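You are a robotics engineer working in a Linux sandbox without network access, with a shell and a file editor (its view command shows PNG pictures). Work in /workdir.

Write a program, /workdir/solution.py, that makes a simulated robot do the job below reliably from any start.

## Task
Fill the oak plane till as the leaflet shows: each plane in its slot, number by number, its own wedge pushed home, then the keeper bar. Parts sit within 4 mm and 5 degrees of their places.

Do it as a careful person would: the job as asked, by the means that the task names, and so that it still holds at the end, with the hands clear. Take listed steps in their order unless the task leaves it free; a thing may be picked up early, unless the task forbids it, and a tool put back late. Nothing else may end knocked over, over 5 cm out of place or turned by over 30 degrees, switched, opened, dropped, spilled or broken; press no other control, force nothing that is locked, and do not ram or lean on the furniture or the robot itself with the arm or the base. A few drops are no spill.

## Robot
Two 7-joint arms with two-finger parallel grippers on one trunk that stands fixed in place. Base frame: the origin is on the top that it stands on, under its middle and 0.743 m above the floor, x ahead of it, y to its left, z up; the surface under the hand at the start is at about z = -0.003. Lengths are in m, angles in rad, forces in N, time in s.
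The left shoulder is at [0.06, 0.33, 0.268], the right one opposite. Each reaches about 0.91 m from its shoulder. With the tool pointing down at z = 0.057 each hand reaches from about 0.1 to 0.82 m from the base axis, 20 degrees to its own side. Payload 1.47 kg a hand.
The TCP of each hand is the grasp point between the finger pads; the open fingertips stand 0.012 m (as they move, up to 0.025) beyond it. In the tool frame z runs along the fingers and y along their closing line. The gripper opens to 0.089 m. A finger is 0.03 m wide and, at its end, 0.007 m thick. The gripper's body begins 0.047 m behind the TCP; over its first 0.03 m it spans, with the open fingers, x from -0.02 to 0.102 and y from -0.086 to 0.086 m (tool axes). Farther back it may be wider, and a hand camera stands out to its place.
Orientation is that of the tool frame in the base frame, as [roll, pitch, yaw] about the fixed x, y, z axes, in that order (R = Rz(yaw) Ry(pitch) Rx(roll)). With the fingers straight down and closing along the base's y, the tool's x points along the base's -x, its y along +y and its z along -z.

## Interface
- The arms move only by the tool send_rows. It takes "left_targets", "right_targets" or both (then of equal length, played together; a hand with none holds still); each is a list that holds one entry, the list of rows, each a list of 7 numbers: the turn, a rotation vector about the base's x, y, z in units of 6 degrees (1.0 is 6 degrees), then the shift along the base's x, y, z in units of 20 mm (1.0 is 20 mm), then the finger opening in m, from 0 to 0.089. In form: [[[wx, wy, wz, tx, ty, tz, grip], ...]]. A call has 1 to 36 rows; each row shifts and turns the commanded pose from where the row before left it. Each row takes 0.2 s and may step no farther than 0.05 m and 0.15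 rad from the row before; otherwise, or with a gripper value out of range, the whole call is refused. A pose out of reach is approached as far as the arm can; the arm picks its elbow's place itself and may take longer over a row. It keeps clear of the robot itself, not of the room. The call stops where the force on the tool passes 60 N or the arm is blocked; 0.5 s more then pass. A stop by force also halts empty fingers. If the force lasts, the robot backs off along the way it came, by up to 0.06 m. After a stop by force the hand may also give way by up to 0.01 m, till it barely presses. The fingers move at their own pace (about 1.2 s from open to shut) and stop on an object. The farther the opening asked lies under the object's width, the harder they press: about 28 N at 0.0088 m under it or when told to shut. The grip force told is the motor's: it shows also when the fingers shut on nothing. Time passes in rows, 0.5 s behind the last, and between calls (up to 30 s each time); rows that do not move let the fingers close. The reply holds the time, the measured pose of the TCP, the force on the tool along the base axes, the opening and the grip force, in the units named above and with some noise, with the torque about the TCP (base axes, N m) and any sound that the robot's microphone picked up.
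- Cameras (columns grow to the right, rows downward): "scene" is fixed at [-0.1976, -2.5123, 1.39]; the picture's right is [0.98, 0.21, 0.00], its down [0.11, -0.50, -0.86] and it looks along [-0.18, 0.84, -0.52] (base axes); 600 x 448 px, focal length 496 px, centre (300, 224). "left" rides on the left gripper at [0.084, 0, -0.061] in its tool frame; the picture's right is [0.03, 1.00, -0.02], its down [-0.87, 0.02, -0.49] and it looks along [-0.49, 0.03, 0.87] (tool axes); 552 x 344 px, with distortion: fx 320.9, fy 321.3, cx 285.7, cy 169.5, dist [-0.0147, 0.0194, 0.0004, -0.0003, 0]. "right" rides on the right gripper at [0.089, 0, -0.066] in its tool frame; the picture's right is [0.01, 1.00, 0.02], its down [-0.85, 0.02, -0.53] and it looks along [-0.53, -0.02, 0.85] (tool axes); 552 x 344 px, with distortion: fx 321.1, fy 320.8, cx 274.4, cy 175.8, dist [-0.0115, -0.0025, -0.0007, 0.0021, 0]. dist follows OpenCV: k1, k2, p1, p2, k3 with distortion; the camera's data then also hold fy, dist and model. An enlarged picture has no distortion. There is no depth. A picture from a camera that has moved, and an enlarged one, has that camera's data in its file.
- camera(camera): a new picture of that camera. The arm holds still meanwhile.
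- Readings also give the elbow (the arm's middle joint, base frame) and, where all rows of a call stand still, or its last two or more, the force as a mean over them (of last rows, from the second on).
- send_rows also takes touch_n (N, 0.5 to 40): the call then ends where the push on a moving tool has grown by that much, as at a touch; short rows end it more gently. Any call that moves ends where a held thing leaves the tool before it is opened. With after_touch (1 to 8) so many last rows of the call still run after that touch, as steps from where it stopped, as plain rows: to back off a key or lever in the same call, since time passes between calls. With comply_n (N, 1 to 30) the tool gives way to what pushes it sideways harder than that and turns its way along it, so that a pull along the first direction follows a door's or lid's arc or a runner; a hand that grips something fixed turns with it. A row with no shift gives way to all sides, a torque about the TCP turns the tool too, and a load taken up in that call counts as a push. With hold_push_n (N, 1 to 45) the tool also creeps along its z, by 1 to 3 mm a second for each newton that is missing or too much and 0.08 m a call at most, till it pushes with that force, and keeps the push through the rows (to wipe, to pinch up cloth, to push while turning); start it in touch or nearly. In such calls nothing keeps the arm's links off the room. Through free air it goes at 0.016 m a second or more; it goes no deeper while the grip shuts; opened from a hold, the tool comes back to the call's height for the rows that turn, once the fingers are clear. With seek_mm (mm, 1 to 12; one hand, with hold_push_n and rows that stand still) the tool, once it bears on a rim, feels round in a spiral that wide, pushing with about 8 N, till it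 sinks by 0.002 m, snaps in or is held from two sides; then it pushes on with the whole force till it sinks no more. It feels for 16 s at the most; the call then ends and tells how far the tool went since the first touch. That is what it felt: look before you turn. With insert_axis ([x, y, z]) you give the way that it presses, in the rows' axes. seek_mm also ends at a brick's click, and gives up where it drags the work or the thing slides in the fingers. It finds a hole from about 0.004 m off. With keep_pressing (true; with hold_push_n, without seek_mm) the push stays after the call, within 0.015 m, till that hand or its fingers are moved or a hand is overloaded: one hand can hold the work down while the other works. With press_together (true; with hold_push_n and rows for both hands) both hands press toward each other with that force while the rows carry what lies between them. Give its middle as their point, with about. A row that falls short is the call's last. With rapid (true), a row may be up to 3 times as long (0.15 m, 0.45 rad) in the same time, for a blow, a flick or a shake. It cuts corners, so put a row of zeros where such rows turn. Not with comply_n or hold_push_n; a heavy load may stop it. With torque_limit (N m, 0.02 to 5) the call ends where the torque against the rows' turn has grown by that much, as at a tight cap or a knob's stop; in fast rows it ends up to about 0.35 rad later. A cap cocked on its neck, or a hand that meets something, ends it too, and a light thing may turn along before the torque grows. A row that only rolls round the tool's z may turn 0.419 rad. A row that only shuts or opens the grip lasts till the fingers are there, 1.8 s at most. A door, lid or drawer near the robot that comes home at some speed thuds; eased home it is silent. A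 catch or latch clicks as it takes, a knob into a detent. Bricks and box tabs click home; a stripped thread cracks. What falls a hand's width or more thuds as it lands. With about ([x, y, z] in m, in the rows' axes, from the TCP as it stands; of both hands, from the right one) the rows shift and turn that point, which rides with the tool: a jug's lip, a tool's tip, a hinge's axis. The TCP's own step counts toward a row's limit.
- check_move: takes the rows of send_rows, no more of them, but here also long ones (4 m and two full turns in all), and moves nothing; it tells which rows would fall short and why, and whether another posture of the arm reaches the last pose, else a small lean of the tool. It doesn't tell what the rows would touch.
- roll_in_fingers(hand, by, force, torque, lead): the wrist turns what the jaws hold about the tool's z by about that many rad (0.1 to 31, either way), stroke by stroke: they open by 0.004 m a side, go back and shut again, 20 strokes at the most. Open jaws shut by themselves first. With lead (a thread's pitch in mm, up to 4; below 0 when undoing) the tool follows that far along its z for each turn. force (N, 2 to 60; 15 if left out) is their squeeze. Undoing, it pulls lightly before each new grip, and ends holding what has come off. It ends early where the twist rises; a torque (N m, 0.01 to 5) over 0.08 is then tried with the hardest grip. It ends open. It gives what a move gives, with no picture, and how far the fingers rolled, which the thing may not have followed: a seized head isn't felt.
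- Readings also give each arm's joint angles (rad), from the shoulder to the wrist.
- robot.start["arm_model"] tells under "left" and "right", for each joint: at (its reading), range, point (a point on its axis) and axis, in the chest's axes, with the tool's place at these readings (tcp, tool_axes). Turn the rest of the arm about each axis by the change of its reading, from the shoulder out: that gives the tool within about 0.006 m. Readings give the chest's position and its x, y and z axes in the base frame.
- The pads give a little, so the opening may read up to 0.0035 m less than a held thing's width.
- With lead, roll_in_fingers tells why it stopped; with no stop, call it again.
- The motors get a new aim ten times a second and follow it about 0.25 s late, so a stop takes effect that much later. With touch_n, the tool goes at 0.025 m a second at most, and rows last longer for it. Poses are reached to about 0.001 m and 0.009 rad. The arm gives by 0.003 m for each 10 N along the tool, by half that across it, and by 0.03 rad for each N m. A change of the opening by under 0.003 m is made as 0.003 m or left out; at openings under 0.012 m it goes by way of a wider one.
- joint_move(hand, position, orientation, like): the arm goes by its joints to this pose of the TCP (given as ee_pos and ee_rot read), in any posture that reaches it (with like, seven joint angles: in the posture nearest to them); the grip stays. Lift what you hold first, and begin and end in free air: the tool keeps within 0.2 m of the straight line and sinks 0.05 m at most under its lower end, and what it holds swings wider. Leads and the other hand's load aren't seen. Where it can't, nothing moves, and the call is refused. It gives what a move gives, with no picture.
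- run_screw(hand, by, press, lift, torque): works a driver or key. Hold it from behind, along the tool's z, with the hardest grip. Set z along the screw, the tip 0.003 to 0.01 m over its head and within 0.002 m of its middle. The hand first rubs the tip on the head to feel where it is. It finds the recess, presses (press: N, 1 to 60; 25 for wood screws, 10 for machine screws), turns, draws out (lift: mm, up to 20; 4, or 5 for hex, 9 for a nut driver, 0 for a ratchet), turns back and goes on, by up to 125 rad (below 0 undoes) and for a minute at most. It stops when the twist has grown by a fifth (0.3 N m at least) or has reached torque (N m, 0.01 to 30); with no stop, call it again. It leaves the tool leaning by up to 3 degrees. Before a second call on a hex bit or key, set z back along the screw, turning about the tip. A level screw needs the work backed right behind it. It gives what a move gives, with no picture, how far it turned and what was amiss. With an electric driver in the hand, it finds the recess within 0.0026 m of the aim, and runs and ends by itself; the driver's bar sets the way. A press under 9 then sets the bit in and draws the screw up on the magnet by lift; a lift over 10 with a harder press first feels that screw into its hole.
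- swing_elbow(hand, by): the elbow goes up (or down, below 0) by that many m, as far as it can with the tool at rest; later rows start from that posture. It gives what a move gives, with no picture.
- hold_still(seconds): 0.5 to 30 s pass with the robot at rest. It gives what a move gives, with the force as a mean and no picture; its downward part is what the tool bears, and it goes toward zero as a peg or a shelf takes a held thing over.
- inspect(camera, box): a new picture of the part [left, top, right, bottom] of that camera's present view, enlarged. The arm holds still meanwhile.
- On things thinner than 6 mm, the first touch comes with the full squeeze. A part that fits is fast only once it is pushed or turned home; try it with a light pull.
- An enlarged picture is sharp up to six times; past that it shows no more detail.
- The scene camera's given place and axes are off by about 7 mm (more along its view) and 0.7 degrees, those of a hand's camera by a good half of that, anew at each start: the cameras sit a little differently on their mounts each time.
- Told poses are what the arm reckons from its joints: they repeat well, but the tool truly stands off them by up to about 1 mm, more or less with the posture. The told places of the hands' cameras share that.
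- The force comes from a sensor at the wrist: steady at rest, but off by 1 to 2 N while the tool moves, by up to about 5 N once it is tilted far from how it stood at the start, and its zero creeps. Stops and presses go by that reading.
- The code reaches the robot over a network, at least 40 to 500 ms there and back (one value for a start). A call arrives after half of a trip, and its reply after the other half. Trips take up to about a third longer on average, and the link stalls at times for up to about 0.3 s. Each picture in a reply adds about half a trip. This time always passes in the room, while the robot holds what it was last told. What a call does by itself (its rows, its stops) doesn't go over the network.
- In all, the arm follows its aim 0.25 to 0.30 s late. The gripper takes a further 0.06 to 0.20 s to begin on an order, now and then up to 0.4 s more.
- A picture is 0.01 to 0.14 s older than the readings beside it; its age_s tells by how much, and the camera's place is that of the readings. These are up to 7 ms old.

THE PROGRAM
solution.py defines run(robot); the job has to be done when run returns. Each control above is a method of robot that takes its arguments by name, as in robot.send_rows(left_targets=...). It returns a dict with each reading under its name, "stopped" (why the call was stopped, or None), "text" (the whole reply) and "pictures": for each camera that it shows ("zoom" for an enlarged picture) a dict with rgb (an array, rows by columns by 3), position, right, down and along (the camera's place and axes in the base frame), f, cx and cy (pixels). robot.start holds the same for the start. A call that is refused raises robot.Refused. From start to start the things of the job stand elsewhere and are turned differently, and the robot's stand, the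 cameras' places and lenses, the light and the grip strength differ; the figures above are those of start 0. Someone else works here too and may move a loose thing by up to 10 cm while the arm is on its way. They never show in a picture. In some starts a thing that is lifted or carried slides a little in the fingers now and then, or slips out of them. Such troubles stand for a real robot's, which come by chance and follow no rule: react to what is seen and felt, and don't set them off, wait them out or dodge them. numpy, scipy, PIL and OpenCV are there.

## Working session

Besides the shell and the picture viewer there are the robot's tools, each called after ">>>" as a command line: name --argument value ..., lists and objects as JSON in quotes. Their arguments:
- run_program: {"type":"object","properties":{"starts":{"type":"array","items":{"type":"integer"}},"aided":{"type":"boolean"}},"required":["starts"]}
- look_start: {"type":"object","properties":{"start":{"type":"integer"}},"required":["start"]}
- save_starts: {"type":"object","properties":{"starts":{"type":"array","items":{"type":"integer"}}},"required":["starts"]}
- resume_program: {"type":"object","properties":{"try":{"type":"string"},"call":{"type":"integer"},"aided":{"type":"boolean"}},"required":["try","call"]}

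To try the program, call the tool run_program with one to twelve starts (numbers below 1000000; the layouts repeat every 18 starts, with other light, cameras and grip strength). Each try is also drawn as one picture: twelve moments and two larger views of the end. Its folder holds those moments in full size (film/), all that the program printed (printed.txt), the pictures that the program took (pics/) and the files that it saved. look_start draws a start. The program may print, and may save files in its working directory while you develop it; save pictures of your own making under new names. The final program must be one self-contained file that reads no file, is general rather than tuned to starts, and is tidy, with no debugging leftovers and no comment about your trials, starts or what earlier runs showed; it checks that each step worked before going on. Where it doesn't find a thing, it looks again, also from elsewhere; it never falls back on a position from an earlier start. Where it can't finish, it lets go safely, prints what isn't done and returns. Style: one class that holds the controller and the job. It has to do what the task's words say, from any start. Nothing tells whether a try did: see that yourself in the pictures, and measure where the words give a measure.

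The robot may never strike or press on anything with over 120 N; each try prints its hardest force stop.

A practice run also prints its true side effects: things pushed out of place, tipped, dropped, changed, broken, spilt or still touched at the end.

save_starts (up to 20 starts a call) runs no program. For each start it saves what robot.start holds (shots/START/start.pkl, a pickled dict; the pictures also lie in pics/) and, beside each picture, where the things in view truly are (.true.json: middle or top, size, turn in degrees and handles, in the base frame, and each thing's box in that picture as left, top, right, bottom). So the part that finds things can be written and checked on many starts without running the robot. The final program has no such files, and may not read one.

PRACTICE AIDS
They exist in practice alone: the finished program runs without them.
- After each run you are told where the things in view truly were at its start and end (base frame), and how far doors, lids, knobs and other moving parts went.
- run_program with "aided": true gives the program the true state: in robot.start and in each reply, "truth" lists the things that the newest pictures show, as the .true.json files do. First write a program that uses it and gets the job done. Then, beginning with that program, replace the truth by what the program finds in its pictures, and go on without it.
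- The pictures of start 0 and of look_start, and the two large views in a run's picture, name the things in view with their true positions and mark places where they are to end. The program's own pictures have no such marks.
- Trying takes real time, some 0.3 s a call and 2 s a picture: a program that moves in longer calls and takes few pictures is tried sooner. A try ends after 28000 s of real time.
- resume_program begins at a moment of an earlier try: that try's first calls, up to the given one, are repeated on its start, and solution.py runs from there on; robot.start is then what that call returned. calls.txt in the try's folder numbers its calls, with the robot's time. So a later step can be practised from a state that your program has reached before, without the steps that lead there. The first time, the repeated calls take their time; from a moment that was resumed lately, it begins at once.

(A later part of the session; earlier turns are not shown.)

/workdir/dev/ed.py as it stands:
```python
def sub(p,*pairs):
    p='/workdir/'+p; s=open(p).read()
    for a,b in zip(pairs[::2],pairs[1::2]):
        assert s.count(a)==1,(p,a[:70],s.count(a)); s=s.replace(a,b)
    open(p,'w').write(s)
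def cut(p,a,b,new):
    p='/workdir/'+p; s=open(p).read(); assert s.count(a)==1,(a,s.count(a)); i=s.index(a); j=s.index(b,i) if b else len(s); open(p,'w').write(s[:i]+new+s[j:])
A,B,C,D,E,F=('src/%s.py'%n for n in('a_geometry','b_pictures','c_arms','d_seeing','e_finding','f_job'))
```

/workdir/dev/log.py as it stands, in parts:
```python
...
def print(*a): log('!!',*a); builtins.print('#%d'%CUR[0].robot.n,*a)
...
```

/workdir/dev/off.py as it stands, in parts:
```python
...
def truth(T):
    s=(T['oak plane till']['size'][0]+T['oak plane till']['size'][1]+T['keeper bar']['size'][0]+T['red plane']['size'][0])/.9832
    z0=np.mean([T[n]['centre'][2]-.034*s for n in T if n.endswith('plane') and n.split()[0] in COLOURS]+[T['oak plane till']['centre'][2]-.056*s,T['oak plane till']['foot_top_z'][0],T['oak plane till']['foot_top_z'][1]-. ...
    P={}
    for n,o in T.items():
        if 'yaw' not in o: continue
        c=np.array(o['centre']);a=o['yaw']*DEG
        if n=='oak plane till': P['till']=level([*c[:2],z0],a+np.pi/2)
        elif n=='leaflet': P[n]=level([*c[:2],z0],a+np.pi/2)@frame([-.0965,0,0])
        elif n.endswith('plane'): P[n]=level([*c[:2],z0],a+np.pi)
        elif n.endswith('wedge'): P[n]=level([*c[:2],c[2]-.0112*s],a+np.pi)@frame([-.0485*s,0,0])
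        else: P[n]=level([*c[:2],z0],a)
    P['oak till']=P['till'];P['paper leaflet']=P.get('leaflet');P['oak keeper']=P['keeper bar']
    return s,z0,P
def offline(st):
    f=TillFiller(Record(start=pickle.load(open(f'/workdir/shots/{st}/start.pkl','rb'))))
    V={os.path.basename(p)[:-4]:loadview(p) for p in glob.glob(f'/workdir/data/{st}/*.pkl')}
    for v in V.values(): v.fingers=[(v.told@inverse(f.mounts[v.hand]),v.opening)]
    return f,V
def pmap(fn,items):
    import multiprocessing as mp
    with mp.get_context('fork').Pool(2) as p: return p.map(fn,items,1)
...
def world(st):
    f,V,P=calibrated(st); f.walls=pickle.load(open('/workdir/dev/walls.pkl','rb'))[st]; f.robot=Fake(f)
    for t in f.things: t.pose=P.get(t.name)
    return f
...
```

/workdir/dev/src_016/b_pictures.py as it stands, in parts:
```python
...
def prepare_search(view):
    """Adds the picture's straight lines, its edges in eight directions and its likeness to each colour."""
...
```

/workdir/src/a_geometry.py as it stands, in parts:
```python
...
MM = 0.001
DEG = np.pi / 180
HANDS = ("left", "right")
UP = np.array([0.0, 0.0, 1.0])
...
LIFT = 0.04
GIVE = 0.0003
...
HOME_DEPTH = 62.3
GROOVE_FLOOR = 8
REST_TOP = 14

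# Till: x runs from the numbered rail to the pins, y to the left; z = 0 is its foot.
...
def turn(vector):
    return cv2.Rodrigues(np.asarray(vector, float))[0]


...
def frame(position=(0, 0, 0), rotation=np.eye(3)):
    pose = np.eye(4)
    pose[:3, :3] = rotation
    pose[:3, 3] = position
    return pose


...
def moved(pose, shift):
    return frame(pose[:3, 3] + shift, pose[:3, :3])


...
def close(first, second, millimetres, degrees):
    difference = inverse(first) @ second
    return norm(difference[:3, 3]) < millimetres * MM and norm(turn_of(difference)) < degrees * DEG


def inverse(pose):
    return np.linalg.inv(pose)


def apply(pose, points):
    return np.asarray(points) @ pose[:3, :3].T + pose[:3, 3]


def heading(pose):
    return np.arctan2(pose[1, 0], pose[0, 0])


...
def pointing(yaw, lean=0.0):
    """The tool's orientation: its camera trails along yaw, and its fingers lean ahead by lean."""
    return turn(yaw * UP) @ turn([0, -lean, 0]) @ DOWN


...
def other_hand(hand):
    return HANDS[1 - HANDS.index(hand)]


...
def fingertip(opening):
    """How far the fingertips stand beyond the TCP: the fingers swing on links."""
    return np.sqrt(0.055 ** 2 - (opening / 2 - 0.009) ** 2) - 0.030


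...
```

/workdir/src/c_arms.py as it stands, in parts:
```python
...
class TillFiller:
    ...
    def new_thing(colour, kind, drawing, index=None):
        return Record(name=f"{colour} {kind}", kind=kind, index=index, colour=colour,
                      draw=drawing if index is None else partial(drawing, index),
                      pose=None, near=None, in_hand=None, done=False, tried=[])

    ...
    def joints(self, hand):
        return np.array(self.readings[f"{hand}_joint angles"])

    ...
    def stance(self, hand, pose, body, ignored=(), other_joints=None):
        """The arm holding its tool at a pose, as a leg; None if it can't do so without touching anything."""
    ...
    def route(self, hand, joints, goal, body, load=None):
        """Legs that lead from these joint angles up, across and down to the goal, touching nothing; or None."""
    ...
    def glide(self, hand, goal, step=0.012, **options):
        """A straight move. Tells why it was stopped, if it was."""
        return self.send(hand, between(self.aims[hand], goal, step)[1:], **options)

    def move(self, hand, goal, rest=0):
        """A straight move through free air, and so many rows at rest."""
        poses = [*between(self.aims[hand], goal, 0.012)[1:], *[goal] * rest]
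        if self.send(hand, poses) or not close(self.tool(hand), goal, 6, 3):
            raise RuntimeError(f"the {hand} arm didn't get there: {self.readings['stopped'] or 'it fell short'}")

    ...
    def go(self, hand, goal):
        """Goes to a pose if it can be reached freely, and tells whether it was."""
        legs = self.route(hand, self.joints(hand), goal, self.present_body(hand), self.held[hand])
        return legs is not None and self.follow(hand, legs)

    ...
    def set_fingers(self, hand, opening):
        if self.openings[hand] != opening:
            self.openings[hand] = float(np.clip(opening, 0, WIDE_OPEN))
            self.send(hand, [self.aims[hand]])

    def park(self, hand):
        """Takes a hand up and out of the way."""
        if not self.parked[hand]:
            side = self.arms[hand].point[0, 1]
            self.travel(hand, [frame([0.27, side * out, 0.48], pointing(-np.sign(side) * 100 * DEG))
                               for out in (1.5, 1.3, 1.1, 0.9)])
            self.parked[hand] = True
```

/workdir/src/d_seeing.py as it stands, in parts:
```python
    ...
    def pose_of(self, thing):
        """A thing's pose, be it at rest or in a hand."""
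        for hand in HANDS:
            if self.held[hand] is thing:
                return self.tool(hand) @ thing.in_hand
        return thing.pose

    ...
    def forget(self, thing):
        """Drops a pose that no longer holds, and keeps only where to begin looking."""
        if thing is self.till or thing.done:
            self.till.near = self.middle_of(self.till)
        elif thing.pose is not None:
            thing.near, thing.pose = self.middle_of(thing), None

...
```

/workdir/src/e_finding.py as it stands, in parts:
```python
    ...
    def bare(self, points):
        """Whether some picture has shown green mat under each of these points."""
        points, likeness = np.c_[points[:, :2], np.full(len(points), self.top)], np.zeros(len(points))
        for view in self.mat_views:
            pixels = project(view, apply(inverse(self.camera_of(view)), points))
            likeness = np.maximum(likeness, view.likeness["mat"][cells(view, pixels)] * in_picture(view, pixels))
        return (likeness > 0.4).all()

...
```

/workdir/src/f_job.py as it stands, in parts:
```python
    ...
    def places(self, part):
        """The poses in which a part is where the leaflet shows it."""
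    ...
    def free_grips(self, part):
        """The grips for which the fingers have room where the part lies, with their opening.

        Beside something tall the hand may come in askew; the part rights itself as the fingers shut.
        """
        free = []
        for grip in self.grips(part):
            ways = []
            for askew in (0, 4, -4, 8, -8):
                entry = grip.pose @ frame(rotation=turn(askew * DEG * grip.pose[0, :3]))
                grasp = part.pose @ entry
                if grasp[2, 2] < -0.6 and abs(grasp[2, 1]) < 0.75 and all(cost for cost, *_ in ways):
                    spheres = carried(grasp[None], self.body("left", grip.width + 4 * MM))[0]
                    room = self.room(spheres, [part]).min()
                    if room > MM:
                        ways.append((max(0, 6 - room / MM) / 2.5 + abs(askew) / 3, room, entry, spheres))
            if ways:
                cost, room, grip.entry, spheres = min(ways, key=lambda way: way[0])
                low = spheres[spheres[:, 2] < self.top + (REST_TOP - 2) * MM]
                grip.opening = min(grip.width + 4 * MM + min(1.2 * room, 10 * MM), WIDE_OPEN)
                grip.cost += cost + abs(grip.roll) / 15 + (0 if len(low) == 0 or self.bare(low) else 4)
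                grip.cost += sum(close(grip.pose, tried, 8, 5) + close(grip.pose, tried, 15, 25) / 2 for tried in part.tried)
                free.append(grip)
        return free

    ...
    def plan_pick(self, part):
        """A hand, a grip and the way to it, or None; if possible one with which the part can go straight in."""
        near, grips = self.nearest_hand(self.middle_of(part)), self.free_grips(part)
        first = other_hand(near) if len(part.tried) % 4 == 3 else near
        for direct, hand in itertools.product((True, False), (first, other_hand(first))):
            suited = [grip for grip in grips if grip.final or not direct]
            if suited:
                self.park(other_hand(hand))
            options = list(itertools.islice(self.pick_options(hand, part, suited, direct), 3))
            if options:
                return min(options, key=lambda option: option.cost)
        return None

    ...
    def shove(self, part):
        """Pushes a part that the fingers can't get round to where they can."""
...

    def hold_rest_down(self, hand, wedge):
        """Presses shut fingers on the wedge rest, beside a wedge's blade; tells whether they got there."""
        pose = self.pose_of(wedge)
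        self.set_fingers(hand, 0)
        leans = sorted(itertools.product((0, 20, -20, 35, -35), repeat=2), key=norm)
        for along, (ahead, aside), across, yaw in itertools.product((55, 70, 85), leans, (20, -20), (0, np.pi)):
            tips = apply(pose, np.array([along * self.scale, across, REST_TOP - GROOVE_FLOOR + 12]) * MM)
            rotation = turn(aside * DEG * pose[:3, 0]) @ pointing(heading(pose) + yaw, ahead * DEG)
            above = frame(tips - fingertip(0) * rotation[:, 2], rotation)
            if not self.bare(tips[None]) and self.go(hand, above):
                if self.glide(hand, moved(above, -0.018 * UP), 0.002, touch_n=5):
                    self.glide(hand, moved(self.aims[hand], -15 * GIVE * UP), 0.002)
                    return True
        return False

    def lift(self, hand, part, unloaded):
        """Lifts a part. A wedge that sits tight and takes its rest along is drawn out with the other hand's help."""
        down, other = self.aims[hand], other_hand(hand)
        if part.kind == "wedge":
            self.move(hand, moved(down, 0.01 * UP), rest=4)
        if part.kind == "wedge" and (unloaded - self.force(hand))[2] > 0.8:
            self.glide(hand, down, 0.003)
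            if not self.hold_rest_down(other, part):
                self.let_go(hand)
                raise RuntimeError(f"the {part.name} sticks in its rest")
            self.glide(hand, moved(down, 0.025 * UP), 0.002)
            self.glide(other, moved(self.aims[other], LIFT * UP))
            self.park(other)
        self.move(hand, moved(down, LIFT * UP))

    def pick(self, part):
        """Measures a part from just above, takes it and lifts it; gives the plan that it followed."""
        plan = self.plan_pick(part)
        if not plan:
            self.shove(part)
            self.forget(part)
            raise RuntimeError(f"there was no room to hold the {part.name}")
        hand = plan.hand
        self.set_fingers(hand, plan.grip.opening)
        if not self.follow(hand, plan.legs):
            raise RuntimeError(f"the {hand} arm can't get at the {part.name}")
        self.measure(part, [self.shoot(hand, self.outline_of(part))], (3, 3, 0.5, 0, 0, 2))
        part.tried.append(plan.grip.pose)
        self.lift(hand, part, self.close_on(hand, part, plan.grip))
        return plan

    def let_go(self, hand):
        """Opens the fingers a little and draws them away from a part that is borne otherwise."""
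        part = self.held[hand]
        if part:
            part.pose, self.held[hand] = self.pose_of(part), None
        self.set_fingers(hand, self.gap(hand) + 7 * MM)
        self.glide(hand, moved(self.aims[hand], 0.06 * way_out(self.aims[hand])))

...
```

```bash
cd /workdir/dev; cat > e36.py <<'E'
from ed import *
cut(F,'    def hold_rest_down(','    def lift(','''    def holds_on_rest(self, hand, wedge, other_joints=None):
        """Poses of shut fingers just over a ridge of the rest, beside a wedge that the other hand takes.

        Each comes with a pose farther out, from which to get there.
        """
        pose, body = self.pose_of(wedge), self.body(hand, 0)
        around = np.array(list(itertools.product((-0.008, 0.008), (-0.008, 0.008), (0,))))
        leans = sorted(itertools.product((0, 20, -20, 40, -40), repeat=2), key=norm)[:-4]
        for ridge, along in itertools.product((1.5, -1.5, 0.5, -0.5, 2.5, -2.5), (45, 75, 15)):
            tips = apply(pose, np.array([along * self.scale, ridge * GROOVE_PITCH, REST_TOP - GROOVE_FLOOR + 14]) * MM)
            if any(self.bare(point[None]) for point in tips + around):
                continue
            for (ahead, aside), yaw in itertools.product(leans, (0, np.pi)):
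                rotation = turn(aside * DEG * pose[:3, 0]) @ pointing(heading(pose) + yaw, ahead * DEG)
                over = frame(tips - fingertip(0) * rotation[:, 2], rotation)
                stops = (moved(over, -0.005 * UP), moved(over, -0.07 * rotation[:, 2]))
                if all(self.stance(hand, stop, body, other_joints=other_joints) for stop in stops):
                    yield over, stops[1]

    def hold_rest_down(self, hand, wedge):
        """Presses shut fingers on the wedge rest; gives the pose to go back to, or None if they can't get there."""
        self.set_fingers(hand, 0)
        for over, outside in itertools.islice(self.holds_on_rest(hand, wedge), 12):
            if self.go(hand, outside):
                if not self.glide(hand, over, touch_n=6) and self.glide(hand, moved(over, -0.02 * UP), 0.002, touch_n=5):
                    self.glide(hand, moved(self.aims[hand], -15 * GIVE * UP), 0.002)
                    return outside
                self.glide(hand, outside)
        return None

''')
sub(F,'''            if not self.hold_rest_down(other, part):
                self.let_go(hand)
''','''            part.tight, back = True, self.hold_rest_down(other, part)
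            if back is None:
                self.let_go(hand)
''','''            self.glide(other, moved(self.aims[other], LIFT * UP))
            self.park(other)
        self.move(hand, moved(down, LIFT * UP))
''','''            self.glide(other, moved(self.aims[other], 0.015 * UP))
            self.glide(other, back)
            self.park(other)
        part.tight = False
        self.move(hand, moved(down, LIFT * UP))
''','''                continue
            legs = self.route(hand, self.joints(hand), moved(grasp, 0.1''','''                continue
            if part.tight and not any(self.holds_on_rest(other_hand(hand), part, there.joints)):
                continue
            legs = self.route(hand, self.joints(hand), moved(grasp, 0.1''','''        first = other_hand(near) if len(part.tried) % 4 == 3 else near
        for direct, hand in itertools.product((True, False), (first, other_hand(first))):
''','''        dislikes = {hand: (hand != near) + 0.8 * sum(plan.hand == hand for plan in part.tried) for hand in HANDS}
        for direct, hand in sorted(itertools.product((True, False), HANDS), key=lambda way: dislikes[way[1]] - 2 * way[0]):
''','part.tried.append(plan.grip.pose)','part.tried.append(plan)','''                grip.cost += sum(close(grip.pose, tried, 8, 5) + close(grip.pose, tried, 15, 25) / 2 for tried in part.tried)
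''','''                grip.cost += sum(close(grip.pose, plan.grip.pose, *like) for plan in part.tried for like in ((4, 5), (15, 25)))
''','''            self.shove(part)
            self.forget(part)
''','''            if not part.tight:
                self.shove(part)
            self.forget(part)
''')
sub(A,'GROOVE_FLOOR = 8\n','GROOVE_FLOOR = 8\nGROOVE_PITCH = 42\n')
sub(C,'done=False, tried=[])','done=False, tight=False, tried=[])')
E
python3 e36.py; cat > t23.py <<'E'
from off import *
def one(st):
  out=[]; V=offline(st)[1]; views=[prepare_search(V[n]) for n in('r0','r1','r2','r3','l0','l1')]
  for idx in (7,8,9):
    f=world(st); f.mat_views=views
    f.measure=lambda *a:None; f.shoot=lambda *a:None
    for p in f.parts[:idx]: p.pose=f.places(p)[0]; p.done=True
    part=f.parts[idx]; f.robot.width=part.shape.size[1]; part.tight=True; t=time.time()
    if part.pose[2,3]-f.top<.004: continue
    f.lift=lambda h,*a:None
    try: plan=f.pick(part)
    except RuntimeError as e: out.append('NOPLAN %s'%part.pose[:2,3]); continue
    o=other_hand(plan.hand); f.robot.width=0; f.set_fingers(o,0); r='NOROUTE'
    for k,(over,outside) in enumerate(itertools.islice(f.holds_on_rest(o,part),12)):
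        if f.go(o,outside): r='%d %s %s'%(k,(apply(inverse(part.pose)@over,[0,0,fingertip(0)])[:2]*1e3).round(),over[:2,2].round(1)); break
    out.append('%s%s %s %.0fs'%(plan.hand[0],plan.grip.what[1::2],r,time.time()-t))
  return '%d '%st+' | '.join(out)
print(*pmap(one,eval(sys.argv[1])),sep='\n')
E
time python3 t23.py "range(18)" 2>&1 | sed 's/  */ /g' | cut -c1-300
```

```text
multiprocessing.pool.RemoteTraceback: 
"""
Traceback (most recent call last):
 File "/workdir/dev/t23.py", line 11, in one
 try: plan=f.pick(part)
 ~~~~~~^^^^^^
 File "<string>", line 1606, in pick
RuntimeError: there was no room to hold the red wedge

During handling of the above exception, another exception occurred:

Traceback (most recent call last):
 File "/workdir/dev/t23.py", line 12, in one
 except RuntimeError as e: out.append('NOPLAN %s'%part.pose[:2,3]); continue
 ~~~~~~~~~^^^^^^
TypeError: 'NoneType' object is not subscriptable
"""

The above exception was the direct cause of the following exception:

Traceback (most recent call last):
 File "/workdir/dev/t23.py", line 18, in <module>
 print(*pmap(one,eval(sys.argv[1])),sep='\n')
 ~~~~^^^^^^^^^^^^^^^^^^^^^^^
 File "/workdir/dev/off.py", line 46, in pmap
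 with mp.get_context('fork').Pool(2) as p: return p.map(fn,items,1)
 ~~~~~^^^^^^^^^^^^
TypeError: 'NoneType' object is not subscriptable
real	3m8.452s
user	4m48.037s
sys	0m1.871s
```

```bash
cd /workdir/dev; grep -c holds_on_rest ../src/f_job.py; sed -i "s/%part.pose\[:2,3\]/%part.near[:2]/" t23.py; time timeout 560 python3 t23.py "range(18)" 2>&1 | sed 's/  */ /g' | cut -c1-300
```

```text
3
0 l(10, 3) 0 [73. 63.] [-0.6 -0.1] 1s | l(20, 3) 0 [ 44. -63.] [-0.1 0.3] 1s
1 l(30, 3) 0 [72. 63.] [-0.3 0. ] 3s | l(10, 3) 1 [72. 63.] [-0.4 -0.3] 1s | r(50, 3) 2 [ 43. -63.] [-0.4 -0.6] 4s
2 r(-10, 0) 0 [42. 63.] [-0.6 -0.3] 1s | l(10, 3) 0 [70. 63.] [-0.3 -0.3] 1s | r(10, 3) 0 [ 42. -105.] [-0.6 -0.3] 6s
3 l(10, 3) 0 [48. 63.] [-0.6 0. ] 1s | l(20, 3) 0 [ 48. -63.] [0. 0.3] 1s
4 r(40, 3) 0 [ 44. -63.] [ 0.4 -0.2] 1s | r(50, 3) 0 [44. 63.] [ 0.4 -0.2] 3s
5 l(10, 3) 0 [49. 63.] [-0.6 -0. ] 1s | l(10, 3) 0 [ 49. -63.] [-0. 0.6] 1s
6 r(-10, 0) 0 [73. 63.] [-0.2 -0.4] 2s | NOPLAN [ 0.26 -0.34] | l(-30, 3) 0 [ 15. -63.] [0.1 0.7] 24s
7 l(10, 3) 0 [73. 63.] [-0.6 -0.1] 1s | l(20, 3) 0 [ 44. -63.] [-0.1 0.3] 1s
8 r(-20, 3) 0 [75. 63.] [-0.4 -0.6] 2s | r(-10, 0) 1 [45. 21.] [-0.7 -0.2] 8s
9 r(-10, 3) 0 [ 44. 105.] [-0.4 -0.3] 6s | r(-10, 0) 0 [74. 21.] [-0.7 -0.2] 10s | l(10, 3) 0 [ 44. -63.] [0. 0.6] 1s
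10 l(20, 3) 0 [42. 63.] [-0.3 -0.3] 1s | l(20, 3) 0 [ 42. -63.] [-0.3 0.3] 1s
11 r(-10, 0) 0 [48. 63.] [-0.6 -0.4] 3s | r(-30, 3) NOROUTE 20s
12 r(50, 3) 0 [ 47. -63.] [0. 0.] 1s | l(10, 3) 0 [16. 63.] [-0.6 -0.3] 2s | r(30, 3) 0 [47. 63.] [-0.3 0. ] 1s
13 l(0, 3) 0 [ 48. -63.] [-0.4 0.6] 21s | r(-30, 3) NOROUTE 18s
14 r(50, 3) 5 [ 44. -21.] [ 0.6 -0.3] 8s | r(0, 0) 2 [ 73. -63.] [-0.1 -0.6] 3s | r(40, 3) 0 [ 44. -63.] [-0. -0.3] 3s
15 r(-30, 3) NOROUTE 20s | l(10, 3) 0 [ 48. -63.] [-0.1 0.6] 0s
16 r(50, 3) 0 [48. 63.] [0. 0.] 1s | r(50, 3) 0 [ 48. -63.] [0. 0.] 1s
17 r(-20, 3) 0 [78. 63.] [-0.4 -0.6] 2s | l(-20, 3) 0 [ 78. -63.] [0.1 0.6] 36s | r(-10, 0) NOROUTE 47s
real	3m22.803s
user	5m14.896s
sys	0m2.462s
```

```bash
cd /workdir; ls; ls dev src; wc -l src/*
```

```text
data
dev
lay.py
pics
runs
shots
solution.py
src
start0
summ.py
dev:
ba.py
base.py
build.py
cal0.pkl
cal18.pkl
e1.py
e30.py
e31.py
e32.py
e33.py
e34.py
e35.py
e36.py
ed.py
edge.py
lg.py
lg.sh
log.py
meas.py
mont.py
noise.py
off.py
phys.py
raw.py
resume.py
resume.txt
see.py
selfcol.py
src_016
stats.py
t1.py
t10.py
t11.py
t12.py
t13.py
t14.py
t15.py
t16.py
t17.py
t18.py
t19.py
t2.py
t20.py
t21.py
t22.py
t23.py
t3.py
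t4.py
t5.py
t6.py
t7.py
t8.py
t9.py
tillfit.pkl
top.py
walls.pkl
wstat.py

src:
a_geometry.py
b_pictures.py
c_arms.py
d_seeing.py
e_finding.py
f_job.py
   371 src/a_geometry.py
   258 src/b_pictures.py
   293 src/c_arms.py
   180 src/d_seeing.py
   244 src/e_finding.py
   569 src/f_job.py
  1915 total
```

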